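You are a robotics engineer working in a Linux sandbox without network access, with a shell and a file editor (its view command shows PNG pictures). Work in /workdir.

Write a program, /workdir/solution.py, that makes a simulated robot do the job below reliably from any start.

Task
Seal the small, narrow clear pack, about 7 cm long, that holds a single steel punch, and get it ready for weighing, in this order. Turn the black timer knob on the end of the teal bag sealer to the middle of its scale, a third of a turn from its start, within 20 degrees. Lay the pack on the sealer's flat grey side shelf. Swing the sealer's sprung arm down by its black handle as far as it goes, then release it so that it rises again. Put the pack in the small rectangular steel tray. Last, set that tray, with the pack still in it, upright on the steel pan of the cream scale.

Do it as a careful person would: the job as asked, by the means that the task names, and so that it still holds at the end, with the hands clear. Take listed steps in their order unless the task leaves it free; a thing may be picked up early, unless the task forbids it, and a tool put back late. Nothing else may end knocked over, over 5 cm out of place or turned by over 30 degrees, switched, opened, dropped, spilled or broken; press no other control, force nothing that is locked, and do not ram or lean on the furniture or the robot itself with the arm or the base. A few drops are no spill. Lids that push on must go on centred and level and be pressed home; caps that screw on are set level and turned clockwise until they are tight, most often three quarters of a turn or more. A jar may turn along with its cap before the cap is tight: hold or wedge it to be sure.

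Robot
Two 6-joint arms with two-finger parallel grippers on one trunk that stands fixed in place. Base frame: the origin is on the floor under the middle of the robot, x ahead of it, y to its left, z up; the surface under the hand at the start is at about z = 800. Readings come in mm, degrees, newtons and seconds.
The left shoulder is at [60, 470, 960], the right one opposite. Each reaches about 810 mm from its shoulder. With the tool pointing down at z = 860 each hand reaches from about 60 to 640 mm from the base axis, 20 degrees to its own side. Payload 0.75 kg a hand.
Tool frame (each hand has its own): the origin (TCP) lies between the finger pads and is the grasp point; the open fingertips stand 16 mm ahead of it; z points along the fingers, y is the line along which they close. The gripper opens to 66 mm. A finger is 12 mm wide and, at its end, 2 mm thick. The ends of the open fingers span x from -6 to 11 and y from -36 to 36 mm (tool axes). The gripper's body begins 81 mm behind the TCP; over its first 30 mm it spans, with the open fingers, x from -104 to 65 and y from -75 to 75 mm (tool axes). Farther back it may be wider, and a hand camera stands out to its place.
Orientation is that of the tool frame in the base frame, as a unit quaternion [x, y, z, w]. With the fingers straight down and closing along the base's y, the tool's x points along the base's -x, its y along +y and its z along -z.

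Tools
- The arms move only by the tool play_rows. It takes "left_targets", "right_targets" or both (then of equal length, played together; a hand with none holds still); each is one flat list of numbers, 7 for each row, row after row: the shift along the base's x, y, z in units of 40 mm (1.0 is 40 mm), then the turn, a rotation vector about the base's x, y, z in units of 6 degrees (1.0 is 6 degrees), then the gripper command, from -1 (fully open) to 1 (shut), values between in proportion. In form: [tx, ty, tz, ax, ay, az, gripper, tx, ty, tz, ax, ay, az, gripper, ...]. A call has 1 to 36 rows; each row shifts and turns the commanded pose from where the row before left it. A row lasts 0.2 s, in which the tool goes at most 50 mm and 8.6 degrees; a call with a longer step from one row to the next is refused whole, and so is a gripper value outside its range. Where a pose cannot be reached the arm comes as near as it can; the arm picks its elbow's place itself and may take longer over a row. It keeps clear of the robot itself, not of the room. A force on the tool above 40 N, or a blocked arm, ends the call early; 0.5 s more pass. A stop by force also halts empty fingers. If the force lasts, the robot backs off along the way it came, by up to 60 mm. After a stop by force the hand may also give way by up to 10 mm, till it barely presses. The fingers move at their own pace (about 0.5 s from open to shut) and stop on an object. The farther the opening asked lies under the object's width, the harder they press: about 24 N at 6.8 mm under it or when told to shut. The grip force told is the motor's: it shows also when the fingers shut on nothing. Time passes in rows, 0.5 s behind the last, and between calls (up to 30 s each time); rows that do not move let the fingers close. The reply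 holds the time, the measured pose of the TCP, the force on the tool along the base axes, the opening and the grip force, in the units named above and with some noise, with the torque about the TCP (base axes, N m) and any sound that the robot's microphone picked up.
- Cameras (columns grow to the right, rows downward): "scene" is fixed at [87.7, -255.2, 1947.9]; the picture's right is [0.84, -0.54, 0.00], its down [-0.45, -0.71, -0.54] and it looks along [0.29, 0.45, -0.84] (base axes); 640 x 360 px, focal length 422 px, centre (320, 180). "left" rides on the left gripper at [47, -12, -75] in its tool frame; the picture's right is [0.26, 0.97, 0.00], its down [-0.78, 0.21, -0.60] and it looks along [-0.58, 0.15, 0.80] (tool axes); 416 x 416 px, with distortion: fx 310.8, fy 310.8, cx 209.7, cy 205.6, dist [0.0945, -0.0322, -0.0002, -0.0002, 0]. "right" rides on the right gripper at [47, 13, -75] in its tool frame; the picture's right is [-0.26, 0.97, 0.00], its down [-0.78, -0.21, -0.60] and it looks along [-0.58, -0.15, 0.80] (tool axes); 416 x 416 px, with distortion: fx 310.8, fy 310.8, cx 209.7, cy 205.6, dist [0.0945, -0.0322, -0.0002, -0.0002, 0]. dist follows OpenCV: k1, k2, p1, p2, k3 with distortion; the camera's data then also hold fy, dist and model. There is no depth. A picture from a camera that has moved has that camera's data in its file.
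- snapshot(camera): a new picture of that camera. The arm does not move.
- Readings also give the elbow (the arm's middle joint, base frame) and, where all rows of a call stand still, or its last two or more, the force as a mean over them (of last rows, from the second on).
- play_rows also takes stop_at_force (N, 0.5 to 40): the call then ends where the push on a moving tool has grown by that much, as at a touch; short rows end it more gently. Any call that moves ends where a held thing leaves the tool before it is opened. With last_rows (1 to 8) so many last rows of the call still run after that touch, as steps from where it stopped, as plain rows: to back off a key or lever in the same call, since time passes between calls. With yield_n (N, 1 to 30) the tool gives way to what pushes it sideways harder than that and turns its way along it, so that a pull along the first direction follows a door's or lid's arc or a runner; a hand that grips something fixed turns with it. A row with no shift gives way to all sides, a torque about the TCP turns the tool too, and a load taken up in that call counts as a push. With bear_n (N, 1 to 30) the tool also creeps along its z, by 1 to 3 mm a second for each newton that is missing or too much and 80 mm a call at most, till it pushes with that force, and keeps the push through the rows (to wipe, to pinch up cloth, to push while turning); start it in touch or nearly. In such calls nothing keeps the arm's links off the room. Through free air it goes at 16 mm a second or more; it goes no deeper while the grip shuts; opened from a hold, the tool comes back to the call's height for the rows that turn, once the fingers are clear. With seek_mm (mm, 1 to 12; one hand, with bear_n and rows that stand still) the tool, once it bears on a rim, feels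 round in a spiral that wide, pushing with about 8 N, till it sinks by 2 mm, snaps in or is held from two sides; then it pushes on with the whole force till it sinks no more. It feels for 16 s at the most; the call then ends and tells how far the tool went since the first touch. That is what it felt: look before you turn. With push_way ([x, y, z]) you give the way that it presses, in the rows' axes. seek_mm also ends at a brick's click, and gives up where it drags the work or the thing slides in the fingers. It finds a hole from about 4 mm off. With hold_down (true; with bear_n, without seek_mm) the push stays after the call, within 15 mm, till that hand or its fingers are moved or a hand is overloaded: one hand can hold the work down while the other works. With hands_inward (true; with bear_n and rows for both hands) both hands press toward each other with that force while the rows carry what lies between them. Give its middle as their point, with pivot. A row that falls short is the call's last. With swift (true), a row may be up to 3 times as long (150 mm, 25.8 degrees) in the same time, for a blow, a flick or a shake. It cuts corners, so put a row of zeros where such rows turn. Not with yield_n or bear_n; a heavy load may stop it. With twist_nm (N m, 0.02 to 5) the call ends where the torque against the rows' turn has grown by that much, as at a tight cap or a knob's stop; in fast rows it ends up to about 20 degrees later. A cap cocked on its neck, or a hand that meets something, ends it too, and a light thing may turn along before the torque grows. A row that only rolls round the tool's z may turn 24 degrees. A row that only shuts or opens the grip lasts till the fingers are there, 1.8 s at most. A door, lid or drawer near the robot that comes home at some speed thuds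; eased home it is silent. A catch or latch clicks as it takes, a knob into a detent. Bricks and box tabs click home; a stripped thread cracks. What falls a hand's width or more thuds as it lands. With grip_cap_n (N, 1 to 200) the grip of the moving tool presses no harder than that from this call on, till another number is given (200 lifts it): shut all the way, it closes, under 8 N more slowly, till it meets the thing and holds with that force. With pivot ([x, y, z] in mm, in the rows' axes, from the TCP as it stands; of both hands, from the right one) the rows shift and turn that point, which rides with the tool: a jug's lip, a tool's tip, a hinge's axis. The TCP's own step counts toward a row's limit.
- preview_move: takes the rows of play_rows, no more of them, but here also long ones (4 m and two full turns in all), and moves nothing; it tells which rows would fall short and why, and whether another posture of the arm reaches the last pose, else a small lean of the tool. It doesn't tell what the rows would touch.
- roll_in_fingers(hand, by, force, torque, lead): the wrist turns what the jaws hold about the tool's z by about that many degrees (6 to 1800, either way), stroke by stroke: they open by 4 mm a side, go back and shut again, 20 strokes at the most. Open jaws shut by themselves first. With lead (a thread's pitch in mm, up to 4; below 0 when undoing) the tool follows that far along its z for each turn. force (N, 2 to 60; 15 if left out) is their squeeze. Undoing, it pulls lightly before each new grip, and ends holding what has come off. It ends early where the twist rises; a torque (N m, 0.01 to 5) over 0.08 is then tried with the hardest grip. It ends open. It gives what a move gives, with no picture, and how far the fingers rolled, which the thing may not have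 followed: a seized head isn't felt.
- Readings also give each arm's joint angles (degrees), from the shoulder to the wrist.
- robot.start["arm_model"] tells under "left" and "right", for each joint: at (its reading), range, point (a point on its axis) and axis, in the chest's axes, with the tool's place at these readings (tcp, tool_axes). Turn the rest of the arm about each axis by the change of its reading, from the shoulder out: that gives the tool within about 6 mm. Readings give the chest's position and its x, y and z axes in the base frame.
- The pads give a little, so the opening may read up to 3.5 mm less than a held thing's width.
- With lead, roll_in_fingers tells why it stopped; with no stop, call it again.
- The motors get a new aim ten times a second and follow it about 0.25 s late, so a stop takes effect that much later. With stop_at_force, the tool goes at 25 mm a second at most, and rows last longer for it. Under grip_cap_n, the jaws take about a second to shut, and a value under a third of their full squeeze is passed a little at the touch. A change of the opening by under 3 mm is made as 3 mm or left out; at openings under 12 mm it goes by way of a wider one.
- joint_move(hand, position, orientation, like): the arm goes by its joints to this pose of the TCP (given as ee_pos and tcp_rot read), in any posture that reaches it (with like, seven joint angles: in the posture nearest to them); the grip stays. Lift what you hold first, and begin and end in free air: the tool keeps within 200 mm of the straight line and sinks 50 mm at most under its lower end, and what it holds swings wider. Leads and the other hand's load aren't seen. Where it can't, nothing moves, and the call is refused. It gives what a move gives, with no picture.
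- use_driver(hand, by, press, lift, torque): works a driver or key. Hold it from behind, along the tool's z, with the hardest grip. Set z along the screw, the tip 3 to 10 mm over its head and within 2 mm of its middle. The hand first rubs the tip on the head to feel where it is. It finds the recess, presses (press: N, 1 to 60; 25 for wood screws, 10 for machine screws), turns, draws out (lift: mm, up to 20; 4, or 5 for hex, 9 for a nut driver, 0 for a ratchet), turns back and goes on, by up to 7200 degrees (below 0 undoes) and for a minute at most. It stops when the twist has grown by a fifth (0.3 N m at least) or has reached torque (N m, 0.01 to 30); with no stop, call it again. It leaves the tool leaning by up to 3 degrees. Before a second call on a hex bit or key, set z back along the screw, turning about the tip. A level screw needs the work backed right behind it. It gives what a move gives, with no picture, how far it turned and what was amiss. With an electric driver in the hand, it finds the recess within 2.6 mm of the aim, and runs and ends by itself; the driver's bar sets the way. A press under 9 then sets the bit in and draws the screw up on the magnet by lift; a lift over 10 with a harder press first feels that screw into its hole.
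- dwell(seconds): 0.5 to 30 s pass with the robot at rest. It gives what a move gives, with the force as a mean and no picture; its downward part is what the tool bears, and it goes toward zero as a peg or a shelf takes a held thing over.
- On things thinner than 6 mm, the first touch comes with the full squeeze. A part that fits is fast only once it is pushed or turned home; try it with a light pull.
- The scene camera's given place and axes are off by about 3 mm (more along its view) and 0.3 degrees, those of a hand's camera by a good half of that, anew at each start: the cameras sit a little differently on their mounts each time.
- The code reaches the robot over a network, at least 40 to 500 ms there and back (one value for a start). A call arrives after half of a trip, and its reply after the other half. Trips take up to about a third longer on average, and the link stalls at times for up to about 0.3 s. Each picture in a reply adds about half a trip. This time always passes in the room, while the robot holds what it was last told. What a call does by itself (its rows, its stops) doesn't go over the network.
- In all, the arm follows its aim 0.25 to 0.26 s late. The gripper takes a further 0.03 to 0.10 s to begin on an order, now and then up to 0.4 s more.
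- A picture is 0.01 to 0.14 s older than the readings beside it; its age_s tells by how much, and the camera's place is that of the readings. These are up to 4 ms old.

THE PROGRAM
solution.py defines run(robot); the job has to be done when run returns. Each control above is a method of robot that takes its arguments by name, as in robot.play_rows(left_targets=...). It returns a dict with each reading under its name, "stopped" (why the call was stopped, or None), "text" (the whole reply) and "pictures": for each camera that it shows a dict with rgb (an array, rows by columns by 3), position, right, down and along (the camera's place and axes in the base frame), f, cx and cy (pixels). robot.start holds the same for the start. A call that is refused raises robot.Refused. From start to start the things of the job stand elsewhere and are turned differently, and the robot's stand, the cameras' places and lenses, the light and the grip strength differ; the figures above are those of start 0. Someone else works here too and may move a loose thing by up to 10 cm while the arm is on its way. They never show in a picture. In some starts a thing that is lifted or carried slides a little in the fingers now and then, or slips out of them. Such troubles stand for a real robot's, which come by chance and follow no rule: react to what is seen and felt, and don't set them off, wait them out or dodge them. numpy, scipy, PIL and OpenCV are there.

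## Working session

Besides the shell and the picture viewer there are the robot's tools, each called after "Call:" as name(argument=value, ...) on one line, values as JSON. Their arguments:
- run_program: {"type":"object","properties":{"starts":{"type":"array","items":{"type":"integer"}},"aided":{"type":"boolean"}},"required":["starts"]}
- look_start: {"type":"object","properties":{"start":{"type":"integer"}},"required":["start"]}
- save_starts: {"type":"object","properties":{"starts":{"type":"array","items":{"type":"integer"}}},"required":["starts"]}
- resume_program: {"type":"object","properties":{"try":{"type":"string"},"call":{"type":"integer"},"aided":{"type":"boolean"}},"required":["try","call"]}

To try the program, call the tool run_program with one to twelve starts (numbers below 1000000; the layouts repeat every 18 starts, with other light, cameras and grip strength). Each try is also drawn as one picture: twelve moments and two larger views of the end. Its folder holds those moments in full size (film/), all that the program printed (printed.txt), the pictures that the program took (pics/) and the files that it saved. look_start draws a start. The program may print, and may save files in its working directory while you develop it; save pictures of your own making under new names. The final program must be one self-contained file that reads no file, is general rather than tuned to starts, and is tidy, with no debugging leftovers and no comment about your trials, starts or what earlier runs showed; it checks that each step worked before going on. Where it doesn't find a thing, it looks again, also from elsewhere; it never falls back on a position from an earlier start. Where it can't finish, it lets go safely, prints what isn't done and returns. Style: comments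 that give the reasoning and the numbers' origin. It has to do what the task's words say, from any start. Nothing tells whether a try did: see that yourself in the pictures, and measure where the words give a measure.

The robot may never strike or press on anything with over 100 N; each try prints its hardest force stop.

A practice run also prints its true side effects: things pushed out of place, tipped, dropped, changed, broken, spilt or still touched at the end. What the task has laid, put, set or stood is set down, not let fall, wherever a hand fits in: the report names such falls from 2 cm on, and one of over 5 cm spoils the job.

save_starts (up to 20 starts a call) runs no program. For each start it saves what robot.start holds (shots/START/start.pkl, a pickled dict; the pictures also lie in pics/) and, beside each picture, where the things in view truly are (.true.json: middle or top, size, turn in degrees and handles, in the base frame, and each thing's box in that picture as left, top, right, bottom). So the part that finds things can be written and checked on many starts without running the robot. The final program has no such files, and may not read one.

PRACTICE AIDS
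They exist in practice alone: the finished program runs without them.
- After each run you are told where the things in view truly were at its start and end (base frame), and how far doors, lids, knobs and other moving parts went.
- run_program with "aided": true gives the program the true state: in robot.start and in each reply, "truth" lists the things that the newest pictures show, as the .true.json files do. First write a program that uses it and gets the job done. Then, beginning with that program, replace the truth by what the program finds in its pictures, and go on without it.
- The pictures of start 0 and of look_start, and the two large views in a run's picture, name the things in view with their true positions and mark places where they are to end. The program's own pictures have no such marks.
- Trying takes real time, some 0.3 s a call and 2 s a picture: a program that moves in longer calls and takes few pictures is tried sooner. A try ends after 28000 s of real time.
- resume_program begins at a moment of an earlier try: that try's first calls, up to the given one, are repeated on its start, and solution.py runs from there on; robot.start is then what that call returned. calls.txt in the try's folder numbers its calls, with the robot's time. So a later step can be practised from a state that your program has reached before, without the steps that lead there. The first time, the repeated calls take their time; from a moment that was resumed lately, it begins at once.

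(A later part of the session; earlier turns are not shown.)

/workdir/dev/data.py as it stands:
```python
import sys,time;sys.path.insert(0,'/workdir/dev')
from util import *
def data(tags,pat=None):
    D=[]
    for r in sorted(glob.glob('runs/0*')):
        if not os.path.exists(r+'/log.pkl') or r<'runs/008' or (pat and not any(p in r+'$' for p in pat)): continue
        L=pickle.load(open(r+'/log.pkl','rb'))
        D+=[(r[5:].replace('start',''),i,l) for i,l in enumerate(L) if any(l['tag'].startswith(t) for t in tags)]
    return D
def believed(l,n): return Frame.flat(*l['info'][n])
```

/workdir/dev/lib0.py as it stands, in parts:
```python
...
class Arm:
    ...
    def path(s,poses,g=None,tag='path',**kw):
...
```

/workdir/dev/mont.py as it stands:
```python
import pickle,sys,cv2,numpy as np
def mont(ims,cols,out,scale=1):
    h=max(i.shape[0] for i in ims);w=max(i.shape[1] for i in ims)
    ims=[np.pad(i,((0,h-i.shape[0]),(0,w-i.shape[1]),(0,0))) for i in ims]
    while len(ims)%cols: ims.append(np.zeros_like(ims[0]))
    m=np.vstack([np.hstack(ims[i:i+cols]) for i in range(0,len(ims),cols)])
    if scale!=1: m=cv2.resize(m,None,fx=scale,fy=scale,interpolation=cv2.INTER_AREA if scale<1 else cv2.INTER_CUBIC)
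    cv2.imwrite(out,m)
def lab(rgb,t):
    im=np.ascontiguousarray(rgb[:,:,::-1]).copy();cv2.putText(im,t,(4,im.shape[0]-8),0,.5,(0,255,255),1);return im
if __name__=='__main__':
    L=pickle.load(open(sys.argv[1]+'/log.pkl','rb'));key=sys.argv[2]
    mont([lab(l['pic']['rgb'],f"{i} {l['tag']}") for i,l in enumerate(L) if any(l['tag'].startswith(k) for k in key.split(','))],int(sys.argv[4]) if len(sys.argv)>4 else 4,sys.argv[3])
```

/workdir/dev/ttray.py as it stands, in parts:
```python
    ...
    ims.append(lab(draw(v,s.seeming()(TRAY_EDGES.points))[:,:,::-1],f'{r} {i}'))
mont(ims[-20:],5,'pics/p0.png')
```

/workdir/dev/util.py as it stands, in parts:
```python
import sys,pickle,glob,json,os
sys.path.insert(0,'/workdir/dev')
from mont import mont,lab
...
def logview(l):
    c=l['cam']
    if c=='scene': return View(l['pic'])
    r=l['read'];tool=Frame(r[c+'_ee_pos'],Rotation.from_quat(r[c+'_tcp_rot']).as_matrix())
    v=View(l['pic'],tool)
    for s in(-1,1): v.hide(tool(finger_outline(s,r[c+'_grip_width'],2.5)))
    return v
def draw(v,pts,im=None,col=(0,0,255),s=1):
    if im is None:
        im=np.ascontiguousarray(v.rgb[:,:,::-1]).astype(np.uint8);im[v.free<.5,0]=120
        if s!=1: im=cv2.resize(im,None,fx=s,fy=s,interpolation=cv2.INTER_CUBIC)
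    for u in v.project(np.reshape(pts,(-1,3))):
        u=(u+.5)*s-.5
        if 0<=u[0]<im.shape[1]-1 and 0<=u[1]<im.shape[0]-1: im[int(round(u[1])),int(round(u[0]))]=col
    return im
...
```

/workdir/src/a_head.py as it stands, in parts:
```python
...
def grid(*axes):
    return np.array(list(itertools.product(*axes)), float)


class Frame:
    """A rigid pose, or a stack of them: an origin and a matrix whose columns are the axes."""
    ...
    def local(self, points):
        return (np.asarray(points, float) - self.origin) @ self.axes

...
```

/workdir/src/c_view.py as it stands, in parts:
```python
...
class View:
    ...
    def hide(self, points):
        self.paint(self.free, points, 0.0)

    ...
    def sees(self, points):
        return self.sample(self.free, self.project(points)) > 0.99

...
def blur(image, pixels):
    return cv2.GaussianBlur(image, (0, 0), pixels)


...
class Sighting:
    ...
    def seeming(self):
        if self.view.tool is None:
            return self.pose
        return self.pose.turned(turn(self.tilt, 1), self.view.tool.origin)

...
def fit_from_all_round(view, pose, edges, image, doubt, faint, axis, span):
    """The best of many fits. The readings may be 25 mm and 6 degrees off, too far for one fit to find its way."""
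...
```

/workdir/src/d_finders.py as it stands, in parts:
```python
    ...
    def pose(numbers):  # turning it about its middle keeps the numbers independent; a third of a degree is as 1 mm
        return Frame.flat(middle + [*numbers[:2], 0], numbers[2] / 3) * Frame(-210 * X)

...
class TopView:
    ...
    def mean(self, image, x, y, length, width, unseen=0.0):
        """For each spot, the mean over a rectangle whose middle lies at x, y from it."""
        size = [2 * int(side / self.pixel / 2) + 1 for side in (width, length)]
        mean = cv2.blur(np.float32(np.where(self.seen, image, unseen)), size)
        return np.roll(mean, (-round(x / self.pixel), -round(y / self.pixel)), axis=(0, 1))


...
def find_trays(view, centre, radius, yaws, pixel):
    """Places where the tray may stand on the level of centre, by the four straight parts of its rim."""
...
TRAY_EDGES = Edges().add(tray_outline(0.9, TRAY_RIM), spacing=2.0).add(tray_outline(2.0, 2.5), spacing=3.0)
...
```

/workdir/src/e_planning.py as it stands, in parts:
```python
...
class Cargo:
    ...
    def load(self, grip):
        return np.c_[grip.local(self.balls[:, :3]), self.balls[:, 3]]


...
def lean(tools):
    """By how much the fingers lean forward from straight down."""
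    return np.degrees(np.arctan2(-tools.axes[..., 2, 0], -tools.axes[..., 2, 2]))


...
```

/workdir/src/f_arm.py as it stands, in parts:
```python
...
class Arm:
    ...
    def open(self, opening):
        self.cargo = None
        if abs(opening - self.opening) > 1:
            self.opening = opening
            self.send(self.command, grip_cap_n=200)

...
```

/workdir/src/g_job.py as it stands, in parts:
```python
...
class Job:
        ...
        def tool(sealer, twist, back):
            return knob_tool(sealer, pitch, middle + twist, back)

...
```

```bash
cd /workdir; grep -v "press_down\|MOVED" runs/011_start14/printed.txt | sed -n '/lay_on_shelf/,$p' | cut -c1-230 | head -150
```

```text
45 snap 9 right watch_pack<seek<lay_on_shelf
   > find_packs_close (['0.75 [304.2 -21.2 800. ] 82', '0.47 [313.5  22.9 800. ] 48'], 'true [308.0, -23.0, 808.0] -178.0 tilt 47')
   > seek pack right cost 1.3 lean 30 grip 30 roll 0 
46 83.6 r join go<take [303.4 -26.2 857. ] cmd [2.4 6.7 7.3] got [ 5.9 72.6 11.5] f [ -6. -10.   3.] w 66.0 [ 56.  24. 103.  28.  29. -48.] 
47 84.6 r play open<take [303.8 -24.2 857.4] cmd [0. 0. 0.] got [0.4 2.  0.4] f [ -6. -10.   2.] w 66.0  
48 85.9 r play lower<take [303.  -24.1 841.6] cmd [ -2.4  -3.8 -20.5] got [ -0.8   0.1 -15.8] f [3. 2. 6.] w 66.0  
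49 87.2 r play lower<take [302.9 -25.5 827.2] cmd [  2.   -1.6 -13.8] got [ -0.1  -1.4 -14.4] f [-1.  0.  6.] w 66.0  
55 92.8 r play lower<take [303.9 -24.8 818. ] cmd [0.  0.  7.8] got [-0.4 -0.3 -0.3] f [-2. -1.  2.] w 65.7  
   > lower early 1.4
56 snap 10 right punch_offset<take<pick_up
   > find_punch_end (array([6. , 5.6]), np.float64(0.34))
57 98.2 r play shut<take [304.8 -27.  816.9] cmd [0. 0. 0.] got [ 0.9 -2.2 -1.1] f [-0. -2.  4.] w 13.8  
58 99.1 r play shut<take [304.8 -27.  816.9] cmd [0. 0. 0.] got [0. 0. 0.] f [ 0. -3.  2.] w 13.5  
59 100.9 r play reach<take [304.6 -26.6 856.9] cmd [ 1.4  6.3 60. ] got [-0.2  0.4 40. ] f [ -0.  -2. -10.] w 13.2  
60 102.7 r play reach<put [303.9 -28.4 928.8] cmd [-1.1 -4.3 73.3] got [-0.7 -1.8 71.9] f [-0. -1. -9.] w 13.2  
61 104.4 r play reach<put [386.3  -0.1 931.3] cmd [ 84.8  26.4 -15.7] got [82.4 28.3  2.5] f [-12. -14.  -4.] w 13.2  
62 106.2 r play reach<put [469.   28.7 929.7] cmd [82.4 27.8  2.3] got [82.7 28.8 -1.6] f [-18. -20.  -4.] w 13.2  
63 107.2 r play reach<put [470.7  31.2 931.5] cmd [-1.   3.9  2.3] got [1.7 2.5 1.8] f [-17. -20.  -3.] w 13.2  
64 108.5 r play lower<put [470.4  30.4 913.6] cmd [ -3.2  -1.8 -22.9] got [ -0.3  -0.8 -17.9] f [4. 2. 5.] w 13.2  
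65 109.7 r play lower<put [468.8  30.9 901.3] cmd [ -0.6   0.6 -13. ] got [ -1.6   0.5 -12.3] f [3. 4. 6.] w 13.2  
71 115.3 r play lower<put [468.5  32.3 892.6] cmd [ 0.   0.  10.2] got [-0.3 -0.3  0. ] f [1. 1. 2.] w 13.5  
   > lower early 0.7
72 116.5 r play open<put [463.8  35.3 893.2] cmd [0. 0. 0.] got [-4.7  3.   0.6] f [12. 16.  7.] w 30.0  
73 118.4 r play reach<put [464.1  33.9 940.5] cmd [-1.5  1.  76.5] got [ 0.3 -1.4 47.3] f [-1. -1. -8.] w 30.3  
   > put {'pack': '[471.8  34.7 875. ] 60', 'tray': '[ 420.6 -171.2  800. ] 140'}
74 119.5 r play open<watch_pack [465.4  34.8 945.8] cmd [0. 0. 0.] got [1.3 0.9 5.3] f [18. 24.  1.] w 66.0  
75 120.8 r join go<watch_pack [ 460.    28.8 1057.2] cmd [-2.9 -3.1 31.2] got [ -5.4  -6.  111.4] f [16. 20.  7.] w 66.0 [ 50.  33.  51.   6.  57. -12.] 
76 122.1 r join go<watch_pack [433.6 -32.2 920.3] cmd [ 1.  -1.8  2.4] got [ -26.4  -61.  -136.9] f [1. 2. 4.] w 66.0 [ 48.  34.  69.   5.  57. -14.] 
77 snap 11 right watch_pack<lay_on_shelf<<lambda>
   > find_packs_close (['1.40 [474.7  36.  875. ] 45', '0.39 [463.1  10.1 875. ] 70'], 'true [474.0, 33.0, 890.0] None tilt None')
78 124.6 r join go<park [ 305.1 -470.  1156.4] cmd [-6.  -1.5  4.5] got [-128.5 -437.8  236.1] f [11.  1.  9.] w 66.0 [  0. -19.  91.  -0. 108.   0.] 
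79 126.4 l join go<swing_lever [ 419.8  146.8 1110.8] cmd [ 0.7 -2.5  6.9] got [ 117.1 -324.7  -49.7] f [-16.  16. -13.] w 65.7 [44. 22. 50. -5. 99. 28.] 
80 snap 12 left swing_lever<seal<<lambda>
   > find_handle [-0. 19.  0.]
81 130.7 l play shut<swing_lever [ 420.1  144.4 1111.9] cmd [0. 0. 0.] got [ 0.3 -2.4  1.1] f [-17.  17. -16.] w 0.0  
82 131.6 l play shut<swing_lever [ 420.1  144.3 1112. ] cmd [0. 0. 0.] got [ 0.  -0.1  0.1] f [-16.  17. -13.] w 0.0  
83 132.7 l play reach<swing_lever [ 405.9  162.7 1090.2] cmd [-17.   23.8  -9.6] got [-14.2  18.4 -21.8] f [ 16. -17.  10.] w 0.0  
84 137.5 l play swing_lever<seal [363.  165.9 961.8] cmd [ -43.1   -4.2 -152.4] got [ -42.9    3.2 -128.4] f [ 2.  1. 14.] w 0.0  
96 151.5 l play swing_lever<seal [ 392.4  164.9 1066.4] cmd [ 32.9   0.3 147.1] got [ 30.6   0.5 129.6] f [-12.  12.  -8.] w 0.0  
97 152.8 l play reach<swing_lever [ 418.   165.2 1110.7] cmd [26.7  0.8 47.2] got [25.6  0.3 44.3] f [-17.  13. -13.] w 0.0  
98 154.6 l join go<park [ 305.   469.1 1156.4] cmd [-5.9  0.7  4.5] got [-113.   303.9   45.7] f [12. -1.  8.] w 0.0 [  0. -19.  91.   0. 108.   0.] 
99 snap 13 scene views<seal<<lambda>
100 157.2 r join go<watch_pack [420.1 -19.5 919.7] cmd [2.2 5.2 8.9] got [ 118.4  451.9 -236.2] f [-12. -15.  -1.] w 66.0 [52. 34. 69. -3. 58.  9.] 
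101 snap 14 right watch_pack<seek<seal
   > find_packs_close (['1.12 [475.1  41.8 875. ] 55', '0.59 [495.3  53.7 875. ] 5'], 'true [474.0, 33.0, 890.0] None tilt None')
   > seek pack right cost 0.3 lean 30 grip 30 roll 0 
102 159.1 r join go<watch_pack [430.2 -21.2 919.6] cmd [3.1 1.7 8.5] got [10.1 -1.7 -0.1] f [-15. -17.  -3.] w 66.0 [50. 35. 68.  2. 58. -6.] 
103 snap 15 right watch_pack<seek<fill_tray
   > find_packs_close (['1.35 [478.9  35.1 875. ] 45', '0.67 [495.7  57.8 875. ] 15'], 'true [474.0, 33.0, 890.0] None tilt None')
   > seek pack right cost 0.3 lean 30 grip 30 roll 0 
104 160.9 r join go<take [476.2  30.6 932.6] cmd [ 1.3  5.1 11.3] got [46.  51.8 13. ] f [-16. -19.  -2.] w 66.0 [51. 45. 50. -4. 55.  8.] 
105 161.9 r play open<take [476.6  31.1 932.9] cmd [0. 0. 0.] got [0.4 0.5 0.3] f [-14. -19.  -2.] w 66.0  
106 163.2 r play lower<take [475.3  33.  914.3] cmd [ -2.5  -1.4 -24.4] got [ -1.3   1.9 -18.6] f [4. 3. 6.] w 66.0  
107 164.3 r play lower<take [474.6  31.8 901.3] cmd [  2.4  -2.  -11.5] got [ -0.7  -1.2 -13. ] f [3. 6. 5.] w 66.0  
112 169.0 r play lower<take [476.2  32.5 896. ] cmd [0.  0.  9.7] got [-0.4 -0.5  0. ] f [-3. -3.  2.] w 65.7  
   > lower early 4.1
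113 snap 16 right punch_offset<take<pick_up
   > find_punch_end (array([0. , 6.4]), np.float64(0.46))
114 174.2 r play shut<take [475.2  30.2 894.8] cmd [0. 0. 0.] got [-1.  -2.3 -1.2] f [-4. -6.  2.] w 13.2  
115 175.2 r play shut<take [475.2  30.1 894.7] cmd [0. 0. 0.] got [ 0.  -0.1 -0.1] f [-5. -6.  1.] w 13.2  
116 176.9 r play reach<take [475.   30.7 932.6] cmd [-1.4  2.5 68.8] got [-0.2  0.6 37.9] f [ 0. -1. -9.] w 13.2  
117 179.2 r play reach<watch_tray [424.6 -74.  926.5] cmd [ -52.9 -105.4  -19.9] got [ -50.4 -104.7   -6.1] f [14. 17. -2.] w 13.2  
118 181.3 r play reach<watch_tray [ 372.2 -175.8  931.6] cmd [ -52.6 -104.8   -8.9] got [ -52.4 -101.8    5.1] f [10. 12. -4.] w 13.2  
119 182.4 r play reach<watch_tray [ 369.8 -176.9  908.9] cmd [ -0.    1.3 -37.8] got [ -2.4  -1.1 -22.7] f [2. 1. 6.] w 13.2  
120 snap 17 right watch_tray<fill_tray<<lambda>
   > find_tray_close (None, 'true [419.0, -167.0, 810.0] -42.0 tilt 0')
121 snap 18 scene views<guesses<fill_tray
   > spot ('tray', ['[ 419.  -173.1  800. ] 140'], 'true [419.0, -167.0, 810.0] -42.0 tilt 0')
fill_tray: the tray is not to be found with the pack in hand
122 187.1 r play reach<put [ 369.4 -176.5  931.6] cmd [ 1.1  1.3 42.1] got [-0.4  0.4 22.7] f [  0.  -0. -10.] w 13.2  
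123 189.2 r play reach<put [420.9 -73.7 930.7] cmd [ 53.8 102.4 -10.6] got [ 51.5 102.8  -0.9] f [-10. -13.  -3.] w 13.2  
124 191.3 r play reach<put [474.5  31.2 929.4] cmd [ 52.6 103.5   3.6] got [ 53.6 104.9  -1.3] f [-17. -21.  -4.] w 13.2  
125 192.3 r play reach<put [476.9  32.1 933.2] cmd [1.7 0.8 2.5] got [2.4 0.9 3.8] f [-19. -22.  -5.] w 13.2  
126 193.6 r play lower<put [476.2  30.8 916.1] cmd [ -3.4  -0.7 -23.1] got [ -0.7  -1.3 -17.1] f [1. 1. 5.] w 13.2  
127 194.9 r play lower<put [476.5  32.5 902.7] cmd [  0.    1.5 -13.2] got [  0.3   1.7 -13.4] f [2. 2. 5.] w 13.2  
132 199.6 r play lower<put [475.6  32.7 894.4] cmd [0.  0.  6.6] got [-0.8 -0.9  0.1] f [ -8. -13.   0.] w 13.2  
   > lower early 2.4
133 200.7 r play open<put [472.   35.6 894.8] cmd [0. 0. 0.] got [-3.6  2.9  0.4] f [-1.  2.  3.] w 30.0  
134 202.7 r play reach<put [471.   34.7 944.4] cmd [-2.8  1.2 79.4] got [-1.  -0.9 49.6] f [-1. -0. -8.] w 30.3  
   > put {'pack': '[478.9  35.1 875. ] 45', 'tray': '[ 420.6 -171.2  800. ] 140'}
135 204.6 r play reach<back_off [462.   24.6 994.1] cmd [-14.2 -10.1  49.6] got [ -9.  -10.1  49.7] f [ 0. -0. -8.] w 30.3  
136 206.6 r join go<park [ 305.1 -469.4 1156.1] cmd [-6.  -0.4  4.8] got [-156.9 -494.   162. ] f [12.  1.  8.] w 30.3 [  0. -19.  91.   0. 108.  -0.] 
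137 snap 19 scene views<survey<<lambda>
   > find_sealer [327.  144.7 800. ] -0
   > find_scale [ 612. -152.  800.] 0
   > spot ('tray', ['[ 420.6 -171.2  800. ] 140'], 'true [419.0, -167.0, 810.0] -42.0 tilt 0')
   > spot ('pack', ['[482.8  29.3 875. ] 38', '[811.9 139.4 800. ] 7'], 'true [479.0, 29.0, 891.0] None tilt None')
138 212.3 r play open<watch_pack [ 303.3 -469.9 1155.5] cmd [0. 0. 0.] got [-1.8 -0.5 -0.6] f [8. 0. 5.] w 66.0  
139 214.5 r join go<watch_pack [421.6 -18.6 919.7] cmd [2.2 5.2 9. ] got [ 118.3  451.3 -235.8] f [-11. -16.  -0.] w 66.0 [53. 35. 68. -6. 58. 18.] 
140 snap 20 right watch_pack<seek<fill_tray
   > find_packs_close (['1.22 [485.   33.2 875. ] 32', '0.56 [511.  64. 875.] 77'], 'true [479.0, 29.0, 891.0] None tilt None')
   > seek pack right cost 0.4 lean 35 grip 35 roll 0 
141 216.3 r join go<take [480.2  29.8 932.1] cmd [ 2.2  4.7 11.6] got [58.6 48.4 12.4] f [-14. -19.  -2.] w 66.0 [ 54.  43.  55. -16.  50.  28.] 
142 217.3 r play open<take [481.4  30.8 932.5] cmd [0. 0. 0.] got [1.2 1.  0.4] f [-12. -16.  -1.] w 66.0  
143 218.6 r play lower<take [480.9  31.3 917.8] cmd [ -0.6  -1.7 -21.1] got [ -0.5   0.5 -14.7] f [4. 5. 6.] w 66.0  
144 219.9 r play lower<take [482.1  31.6 903.3] cmd [  1.5  -1.5 -15.2] got [  1.2   0.3 -14.5] f [2. 5. 6.] w 66.0  
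149 224.7 r play lower<take [482.7  31.6 897.3] cmd [0. 0. 9.] got [-0.6 -0.7  0. ] f [ -9. -13.   0.] w 65.7  
   > lower early 5.8
150 snap 21 right punch_offset<take<pick_up
   > find_punch_end (array([-3. ,  6.4]), np.float64(0.52))
151 229.9 r play shut<take [484.1  29.8 896.1] cmd [0. 0. 0.] got [ 1.4 -1.8 -1.2] f [-4. -6.  2.] w 14.7  
152 230.9 r play shut<take [484.1  29.8 896.1] cmd [0. 0. 0.] got [0. 0. 0.] f [-3. -5.  2.] w 14.7  
153 232.6 r play reach<take [481.   29.7 933.1] cmd [-2.7  2.5 71. ] got [-3.1 -0.1 37. ] f [ 0. -1. -9.] w 13.2  
154 234.8 r play reach<watch_tray [427.3 -70.9 932.2] cmd [ -52.5 -104.6  -20.5] got [ -53.7 -100.6   -0.9] f [12. 15. -2.] w 13.2  
155 236.9 r play reach<watch_tray [ 375.3 -175.   932. ] cmd [ -53.3 -104.    -8.9] got [ -52.  -104.1   -0.2] f [ 9. 11. -5.] w 13.2  
156 238.3 r play reach<watch_tray [ 376.5 -173.5  887.2] cmd [ -0.3   1.4 -59.3] got [  1.2   1.5 -44.8] f [1. 3. 5.] w 13.2  
157 snap 22 right watch_tray<fill_tray<<lambda>
   > find_tray_close (None, 'true [419.0, -167.0, 810.0] -42.0 tilt 0')
158 snap 23 scene views<guesses<fill_tray
   > spot ('tray', ['[ 419.  -173.1  800. ] 140'], 'true [419.0, -167.0, 810.0] -42.0 tilt 0')
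fill_tray: the tray is not to be found with the pack in hand
159 243.3 r play reach<put [ 375.2 -170.5  931.7] cmd [ 3.5  4.4 63.1] got [-1.3  3.  44.5] f [ -0.  -0. -10.] w 13.2  
160 245.5 r play reach<put [428.1 -71.5 930.9] cmd [ 53.5  99.5 -10.8] got [52.9 99.  -0.8] f [-10. -13.  -2.] w 12.9  
161 247.7 r play reach<put [480.3  28.7 930.1] cmd [ 51.8 101.3   3.4] got [ 52.2 100.2  -0.8] f [-16. -20.  -3.] w 13.2  
162 249.1 r play lower<put [481.   28.9 910.3] cmd [ -0.3  -1.3 -22.3] got [  0.7   0.2 -19.8] f [3. 5. 4.] w 13.2  
163 250.2 r play lower<put [481.5  28.7 903.1] cmd [ -1.6   1.7 -11.6] got [ 0.5 -0.2 -7.2] f [4. 4. 5.] w 13.2  
168 254.9 r play lower<put [482.4  29.9 896. ] cmd [0.  0.  7.8] got [-0.4 -0.4  0.1] f [-12. -16.   0.] w 13.2  
   > lower early 4.4
169 256.0 r play open<put [480.5  31.4 896.3] cmd [0. 0. 0.] got [-1.9  1.5  0.3] f [ -9. -11.   1.] w 30.0  
170 258.0 r play reach<put [480.2  30.  944.4] cmd [-0.4  0.6 79.9] got [-0.3 -1.4 48.1] f [-1. -1. -9.] w 30.0  
   > put {'pack': '[485.   33.2 875. ] 32', 'tray': '[ 420.6 -171.2  800. ] 140'}
171 259.9 r play reach<back_off [467.7  20.4 992.9] cmd [-15.5 -10.1  46.9] got [-12.5  -9.6  48.5] f [ 0. -2. -9.] w 30.0  
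172 261.9 r join go<park [ 305.  -469.2 1156.1] cmd [-5.9 -0.6  4.8] got [-162.7 -489.6  163.2] f [11.  1.  8.] w 30.0 [  0. -19.  91.  -0. 108.   0.] 
173 snap 24 scene views<survey<<lambda>
   > find_sealer [326.9 144.9 800. ] -0
   > find_scale [ 612. -152.  800.] 0
   > spot ('tray', ['[ 420.6 -171.2  800. ] 140'], 'true [419.0, -167.0, 810.0] -42.0 tilt 0')
   > spot ('pack', ['[489.5  19.9 875. ] 22', '[811.9 139.4 800. ] 7'], 'true [480.0, 20.0, 891.0] None tilt None')
174 267.4 r play open<watch_pack [ 303.6 -469.7 1155.4] cmd [0. 0. 0.] got [-1.4 -0.5 -0.7] f [8. 2. 3.] w 66.0  
175 269.6 r join go<watch_pack [ 417.   -12.  1020.9] cmd [1.3 3.7 9.6] got [ 113.4  457.7 -134.5] f [-11. -17.  -5.] w 66.0 [ 56.  28.  62. -12.  64.  37.] 
176 270.7 r join go<watch_pack [418.1  -9.4 921.5] cmd [0.5 0.1 2.3] got [  1.1   2.6 -99.4] f [2. 3. 5.] w 66.0 [ 56.  37.  63. -12.  63.  37.] 
177 snap 25 right watch_pack<seek<fill_tray
   > find_packs_close (['1.19 [488.1  23.3 875. ] 23', '0.59 [530.3  42.3 875. ] -12'], 'true [480.0, 20.0, 891.0] None tilt None')
   > seek pack right cost 0.3 lean 35 grip 35 roll 0 
178 272.5 r join go<take [483.1  19.7 932.2] cmd [ 4.5  3.4 11.4] got [65.  29.1 10.7] f [-13. -19.  -2.] w 66.0 [ 54.  44.  53. -22.  54.  40.] 
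179 273.4 r play open<take [484.4  20.6 932.6] cmd [0. 0. 0.] got [1.3 0.9 0.4] f [-14. -20.  -2.] w 66.0  
180 274.7 r play lower<take [484.8  22.  916.7] cmd [ -2.9   0.5 -21.2] got [  0.4   1.4 -15.9] f [3. 4. 6.] w 66.0  
181 276.1 r play lower<take [484.5  20.9 903.2] cmd [ -0.9  -0.4 -14.2] got [ -0.3  -1.1 -13.5] f [4. 5. 6.] w 66.0  
186 280.7 r play lower<take [484.7  21.5 894.7] cmd [0.  0.  6.6] got [ 0.  -0.1 -0.1] f [-3. -5.  2.] w 66.0  
   > lower early 3.3
187 snap 26 right punch_offset<take<pick_up
   > find_punch_end (array([-3. ,  8.8]), np.float64(0.52))
188 287.0 r play shut<take [487.   18.1 895.4] cmd [0. 0. 0.] got [ 2.3 -3.4  0.7] f [-2. -7.  5.] w 57.3  
189 287.9 r play shut<take [487.   18.1 895.4] cmd [0. 0. 0.] got [0. 0. 0.] f [-2. -6.  5.] w 57.0  
fill_tray: the fingers missed the pack
190 289.0 r play open<back_off [486.4  19.4 895.3] cmd [0. 0. 0.] got [-0.6  1.3 -0.1] f [8. 8. 6.] w 65.7  
191 291.0 r play reach<back_off [472.2  13.  944.2] cmd [-11.6  -6.6  78.8] got [-14.2  -6.4  48.9] f [-0. -1. -9.] w 66.0  
192 293.0 r join go<park [ 305.3 -469.2 1156.1] cmd [-6.2 -0.6  4.8] got [-166.9 -482.2  211.9] f [11.  1.  8.] w 66.0 [  0. -19.  91.   0. 108.   0.] 
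193 snap 27 scene views<survey<<lambda>
   > find_sealer [326.7 144.6 800. ] -0
```

```bash
cd /workdir && grep -n -B8 -A12 "stopped" runs/011_start6/printed.txt | cut -c1-300 | head -60; for s in 3 6 12 14; do echo == $s; grep -v "^[0-9]\|^   " runs/011_start$s/printed.txt; done
```

```text
168-132 199.8 r play press_down<lower [495.   87.6 886.9] cmd [ 0.  0. -3.] got [ 0.6  1.  -0.4] f [4. 5. 8.] w 65.8  
169-133 200.8 r play lower<take [495.   87.1 886.6] cmd [0.  0.  9.4] got [ 0.  -0.5 -0.3] f [-6. -7.  3.] w 65.9  
170-   > lower early -3.7
171-134 snap 17 right punch_offset<take<pick_up
172-   > find_punch_end (array([18. , -1.6]), np.float64(0.64))
173-135 202.7 r play take<pick_up [494.6  86.8 907. ] cmd [ 3.1  1.8 55.1] got [-0.4 -0.3 20.4] f [-3. -4. -9.] w 65.8  
174-136 203.9 r play reach<take [503.3 101.8 913.7] cmd [  6.6  15.5 -23.8] got [ 8.7 15.   6.7] f [-24. -26.  -3.] w 65.8  
175-137 204.9 r play lower<take [504.8 102.6 914.9] cmd [0.8 0.8 0.9] got [1.5 0.8 1.2] f [-24. -28.  -3.] w 65.8  
176:138 206.4 r play lower<take [502.3 103.9 905.2] cmd [-0.8  0.4 13.4] got [-2.5  1.3 -9.7] f [-18. -20.  -4.] w 65.8  stopped in row 3 (right hand): the force on the tool passed its limit at 40 N (the readings are from after the stop); the commanded pose is now the measured one
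177:fill_tray: the right arm was stopped in row 3 (right hand): the force on the tool passed its limit at 40 N (the readings are from after the stop); the commanded pose is now the measured one
178-139 207.5 r play open<back_off [502.5 104.  905.7] cmd [0. 0. 0.] got [0.2 0.1 0.5] f [-17. -19.  -4.] w 65.8  
179-140 209.5 r play reach<back_off [497.3  90.3 975.4] cmd [ -6.8 -18.   85.1] got [ -5.2 -13.7  69.7] f [23. 26.  0.] w 65.8  
180-141 210.8 r play reach<back_off [495.2  86.  959. ] cmd [ -1.4  -1.7 -41.2] got [ -2.1  -4.3 -16.4] f [ 9. 11.  6.] w 65.8  
181-142 213.2 r join go<park [ 305.  -470.6 1156.8] cmd [-5.9 -0.9  4.1] got [-190.2 -556.6  197.8] f [11.  1.  9.] w 65.8 [ -0. -19.  91.   0. 108.  -0.] 
182-143 snap 18 scene views<survey<<lambda>
183-   > find_sealer [372.3 206.9 800. ] -0
184-   > find_scale [ 656. -100.  800.] 0
185-   > spot ('tray', ['[ 417.2 -156.8  800. ] 44'], 'true [419.0, -160.0, 810.0] -135.0 tilt 0')
186-   > spot ('pack', ['[512.5 122.4 875. ] 53'], 'true [506.0, 122.0, 890.0] None tilt None')
187-144 219.8 r join go<watch_pack [465.   61.4 921. ] cmd [ 2.7  4.4 13. ] got [ 160.   532.  -235.8] f [-15. -23.  -2.] w 65.8 [53. 46. 52. -0. 48.  0.] 
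188-145 snap 19 right watch_pack<seek<fill_tray
189-   > find_packs_close (['1.23 [505.6  99.3 875. ] 68', '0.55 [521.8 117.6 875. ] 13'], 'true [506.0, 122.0, 890.0] None tilt None')
== 3
fill_tray: it found no way there; nothing moved
All done.
== 6
fill_tray: the right arm was stopped in row 3 (right hand): the force on the tool passed its limit at 40 N (the readings are from after the stop); the commanded pose is now the measured one
All done.
== 12
All done.
== 14
fill_tray: the tray is not to be found with the pack in hand
fill_tray: the tray is not to be found with the pack in hand
fill_tray: the fingers missed the pack
fill_tray: the fingers missed the pack
fill_tray: the fingers missed the pack
Not done: put the pack in the tray; set the tray on the scale
```

```bash
cd /workdir && cat > dev/show.py <<'EOF'
import sys;sys.path.insert(0,'/workdir/dev')
from util import *
ims=[]
for a in sys.argv[1:]:
    r,idx=a.split(':');L=pickle.load(open(glob.glob(f'runs/{r.replace("_","_start")}')[0]+'/log.pkl','rb'))
    ims+=[lab(L[int(i)]['pic']['rgb'],f"{r} {i} {L[int(i)]['tag']}") for i in idx.split(',')]
mont(ims,min(4,len(ims)),'pics/p0.png')
EOF
python3 dev/show.py 011_14:9,10,12,17,22,26,32 011_6:17; grep -B12 -A8 "no way there" runs/011_start3/printed.txt | cut -c1-230
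```

```text
108 149.2 l play reach<swing_lever [ 466.1  197.7 1110.1] cmd [26.5  0.9 47.2] got [26.1 -0.7 44.7] f [-19.  13. -13.] w 0.0  
109 150.8 l join go<park [ 304.8  469.2 1156.1] cmd [-5.7  0.6  4.8] got [-161.3  271.5   46. ] f [11.  0.  9.] w 0.0 [  0. -19.  91.   0. 108.   0.] 
110 snap 14 scene views<seal<<lambda>
111 153.3 r join go<watch_pack [466.1  38.8 921.7] cmd [ 2.1  5.  11.8] got [ 164.   509.1 -234.1] f [-14. -18.  -0.] w 66.0 [53. 42. 59. -6. 45. 11.] 
112 snap 15 right watch_pack<seek<seal
   > find_packs_close (['1.37 [522.8  90.  875. ] 35', '0.76 [542.7 106.7 875. ] 30'], 'true [526.0, 88.0, 890.0] None tilt None')
   > seek pack right cost 1.9 lean 50 grip 35 roll 0 
113 154.9 r join go<watch_pack [459.8  46.2 921.2] cmd [ 1.6  2.8 11.5] got [-6.3  7.4 -0.5] f [-15. -23.  -2.] w 66.0 [ 56.  44.  56. -16.  49.  28.] 
114 snap 16 right watch_pack<seek<fill_tray
   > find_packs_close (['1.32 [521.1  89.  875. ] 30', '0.68 [549.9 113.5 875. ] -5'], 'true [526.0, 88.0, 890.0] None tilt None')
   > seek pack right cost 2.1 lean 50 grip 35 roll 0 
115 156.4 r join go<take [ 456.    48.5 1201.4] cmd [-7.  -8.4 33.2] got [ -3.8   2.3 280.2] f [ -2.  -6. -11.] w 66.0 [ 56.  28.  42. -16.  49.  28.] 
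fill_tray: it found no way there; nothing moved
116 158.4 r join go<park [ 305.  -469.3 1156.9] cmd [-5.9 -0.5  4. ] got [-151.  -517.8  -44.5] f [11.  0.  9.] w 66.0 [  0. -19.  91.  -0. 108.   0.] 
117 snap 17 scene views<survey<<lambda>
   > find_sealer [373.9 204.1 800. ] 0
   > find_scale [656. -92. 800.] 0
   > spot ('tray', ['[ 361.1 -126.5  800. ] 4', '[362.8 357.3 800. ] 124'], 'true [360.0, -130.0, 810.0] 5.0 tilt 0')
   > spot ('pack', ['[527.9  96.8 875. ] 30', '[418.8 367.9 800. ] 150', '[ 308.  -313.2  800. ] 112'], 'true [526.0, 88.0, 890.0] None tilt None')
118 164.3 r join go<watch_pack [460.9  58.1 921.7] cmd [ 2.3  4.6 12.3] got [ 155.9  527.4 -235.2] f [-15. -24.  -2.] w 66.0 [ 57.  48.  48. -19.  54.  34.] 
119 snap 18 right watch_pack<seek<fill_tray
```

View /workdir/pics/p0.png

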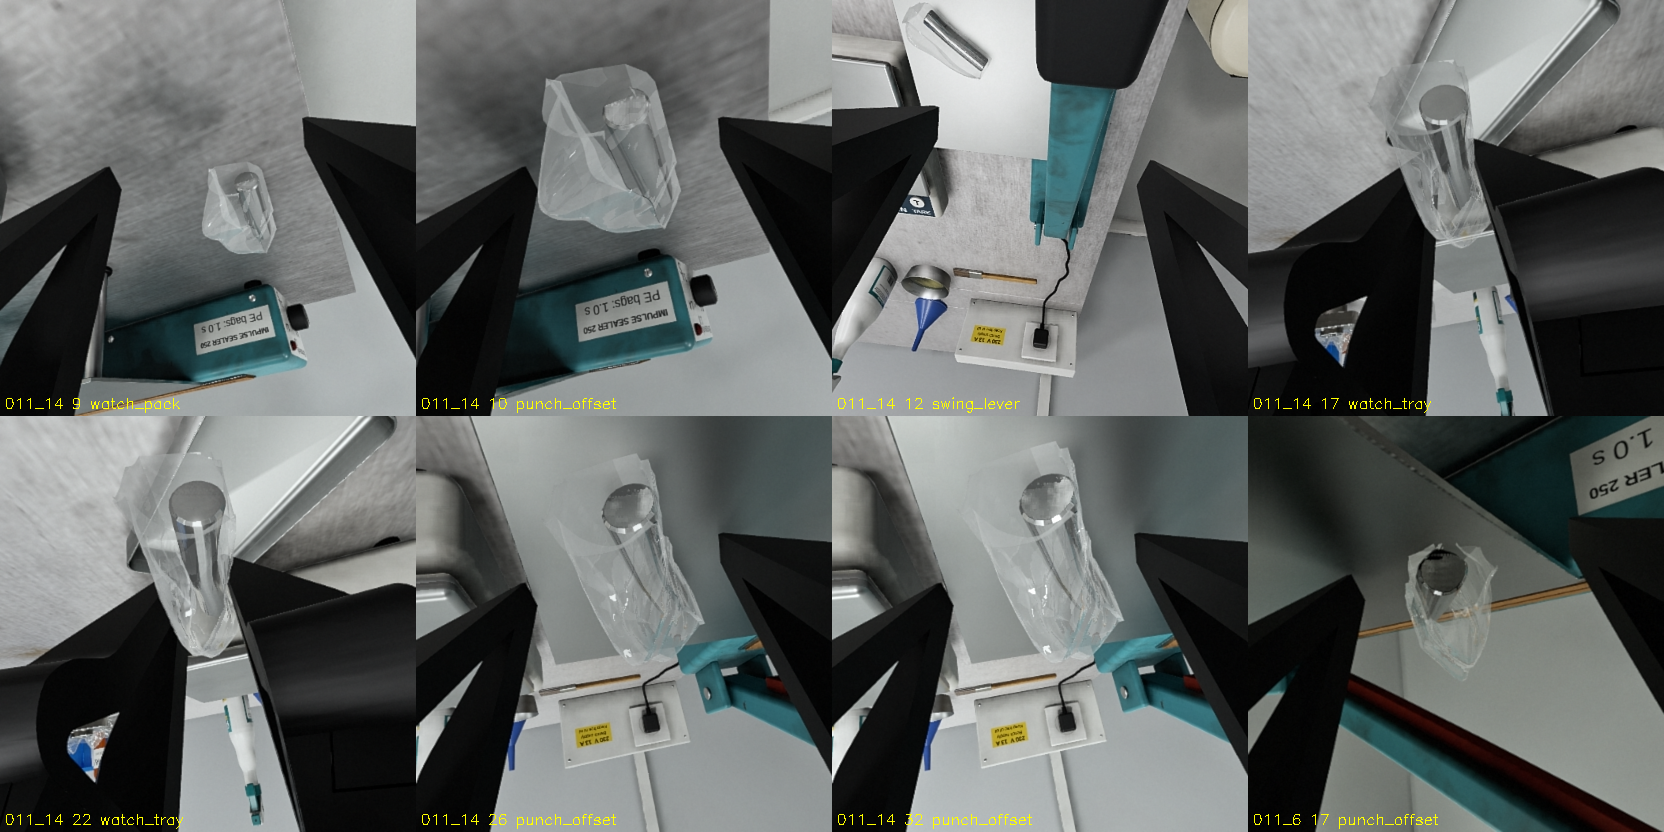

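```bash
cd /workdir && cat > dev/t.py <<'EOF'
import sys;sys.path.insert(0,'/workdir/dev')
from data import *
import util
ims=[]
for r,i,l in data(['watch_tray','trayheld']):
    if 'grip' not in l['info']: continue
    v=logview(l);e=believed(l,'tray');t0=time.time()
    g=Frame(*l['info']['grip'][1:]);v.hide(v.tool(g.local(grid((-36, 36), (-12, 12), (3, 34)))))
    yaws = e.yaw + np.arange(-24, 25, 4)
    image, doubt = blur(v.grey, 0.8), np.array([20, 20, 8, 10, 3, 3, 0.01])
    rough = find_trays(v, e.origin, 50, yaws, 1.5)[:2]+[(0,e)]
    fits = [fit_from_all_round(v, pose, TRAY_EDGES, image, doubt, 0.05, v.eye.axes[:, 0], 25) for _,pose in rough]
    print(r,i,'seen %.2f'%v.sees(e(TRAY_EDGES.points)).mean(),'lean %.0f'%lean(v.tool),v.tool.local(e.origin),[('%.2f'%a,(p.origin-e.origin)[:2].round(),'%.2f'%s.support,(s.pose.origin-e.origin).round()) for (a,p),s in zip(rough,fits)])
    s=max(fits,key=lambda s:s.support)
    ims.append(lab(draw(v,s.seeming()(TRAY_EDGES.points))[:,:,::-1],f'{r} {i}'))
mont(ims,4,'pics/p0.png')
EOF
python3 dev/t.py
```

```text
008_17 16 seen 0.41 lean 25 [ 14.1  41.5 101. ] [('0.39', array([-5., -6.]), '0.99', array([ 0., -7., -0.])), ('0.26', array([-46.,  -6.]), '0.88', array([-17.,  -6.,  -1.])), ('0.00', array([0., 0.]), '0.99', array([ 0., -7., -0.]))]
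009_5 17 seen 0.48 lean 30 [ 9.9  1.4 96.9] [('0.38', array([-4.,  6.]), '0.94', array([-3., 11.,  3.])), ('0.25', array([ 3., 33.]), '0.83', array([  6.,   7., -18.])), ('0.00', array([0., 0.]), '0.95', array([-4.,  9.,  2.]))]
009_8 16 seen 0.50 lean 30 [ 7.   2.8 96.5] [('0.38', array([-1.,  8.]), '0.98', array([-3.,  2., -1.])), ('0.28', array([10., 34.]), '0.96', array([-2.,  3., -2.])), ('0.00', array([0., 0.]), '0.97', array([-3.,  2., -1.]))]
010_11 17 seen 0.49 lean 30 [  9.2 -39.8  97.6] [('0.42', array([-1., -5.]), '1.00', array([-2., -6., -3.])), ('0.34', array([-4., 20.]), '1.00', array([-2., -5., -3.])), ('0.00', array([0., 0.]), '1.00', array([-2., -6., -3.]))]
010_15 17 seen 0.44 lean 39 [10.8 18.9 97.1] [('0.38', array([-2.,  1.]), '0.98', array([-4.,  2.,  2.])), ('0.34', array([-28.,  15.]), '0.92', array([-7.,  3.,  2.])), ('0.00', array([0., 0.]), '0.98', array([-4.,  2.,  2.]))]
010_7 17 seen 0.44 lean 35 [ 10.6   0.8 114.4] [('0.37', array([  7., -12.]), '0.95', array([ 8., -7.,  2.])), ('0.24', array([ 32., -31.]), '0.92', array([12., -5., -3.])), ('0.00', array([0., 0.]), '0.93', array([12., -5., -2.]))]
011_12 24 seen 0.54 lean 25 [-14.  -60.4 146. ] [('0.49', array([-6., -8.]), '0.99', array([-0.,  1., -0.])), ('0.22', array([-3., 26.]), '0.70', array([  2., -11., -17.])), ('0.00', array([0., 0.]), '1.00', array([-0.,  1., -0.]))]
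011_14 17 seen 0.33 lean 30 [ 10.3   1.7 119.9] [('0.36', array([-11.,  12.]), '0.74', array([-12.,  26.,   4.])), ('0.27', array([-26.,  36.]), '0.72', array([-41.,  38., -19.])), ('0.00', array([0., 0.]), '0.75', array([-8., 23.,  7.]))]
011_14 22 seen 0.43 lean 35 [13.6 -1.7 96.8] [('0.33', array([-17.,  17.]), '0.63', array([-33.,  41.,   1.])), ('0.26', array([11., 10.]), '0.55', array([-1., 26., -8.])), ('0.00', array([0., 0.]), '0.59', array([ 10.,  22., -35.]))]
011_3 20 seen 0.34 lean 35 [30.8 -0.1 96.3] [('0.35', array([-9.,  4.]), '0.85', array([13., -8., -6.])), ('0.31', array([17.,  8.]), '0.86', array([16., -5., -7.])), ('0.00', array([0., 0.]), '0.89', array([11., -8., -6.]))]
011_6 22 seen 0.60 lean 50 [ -5.8 -19.  141.5] [('0.53', array([ 17., -37.]), '0.83', array([ 13., -45.,  22.])), ('0.39', array([ 36., -20.]), '0.96', array([ 31., -27.,   5.])), ('0.00', array([0., 0.]), '0.69', array([ 15., -41.,   5.]))]
```

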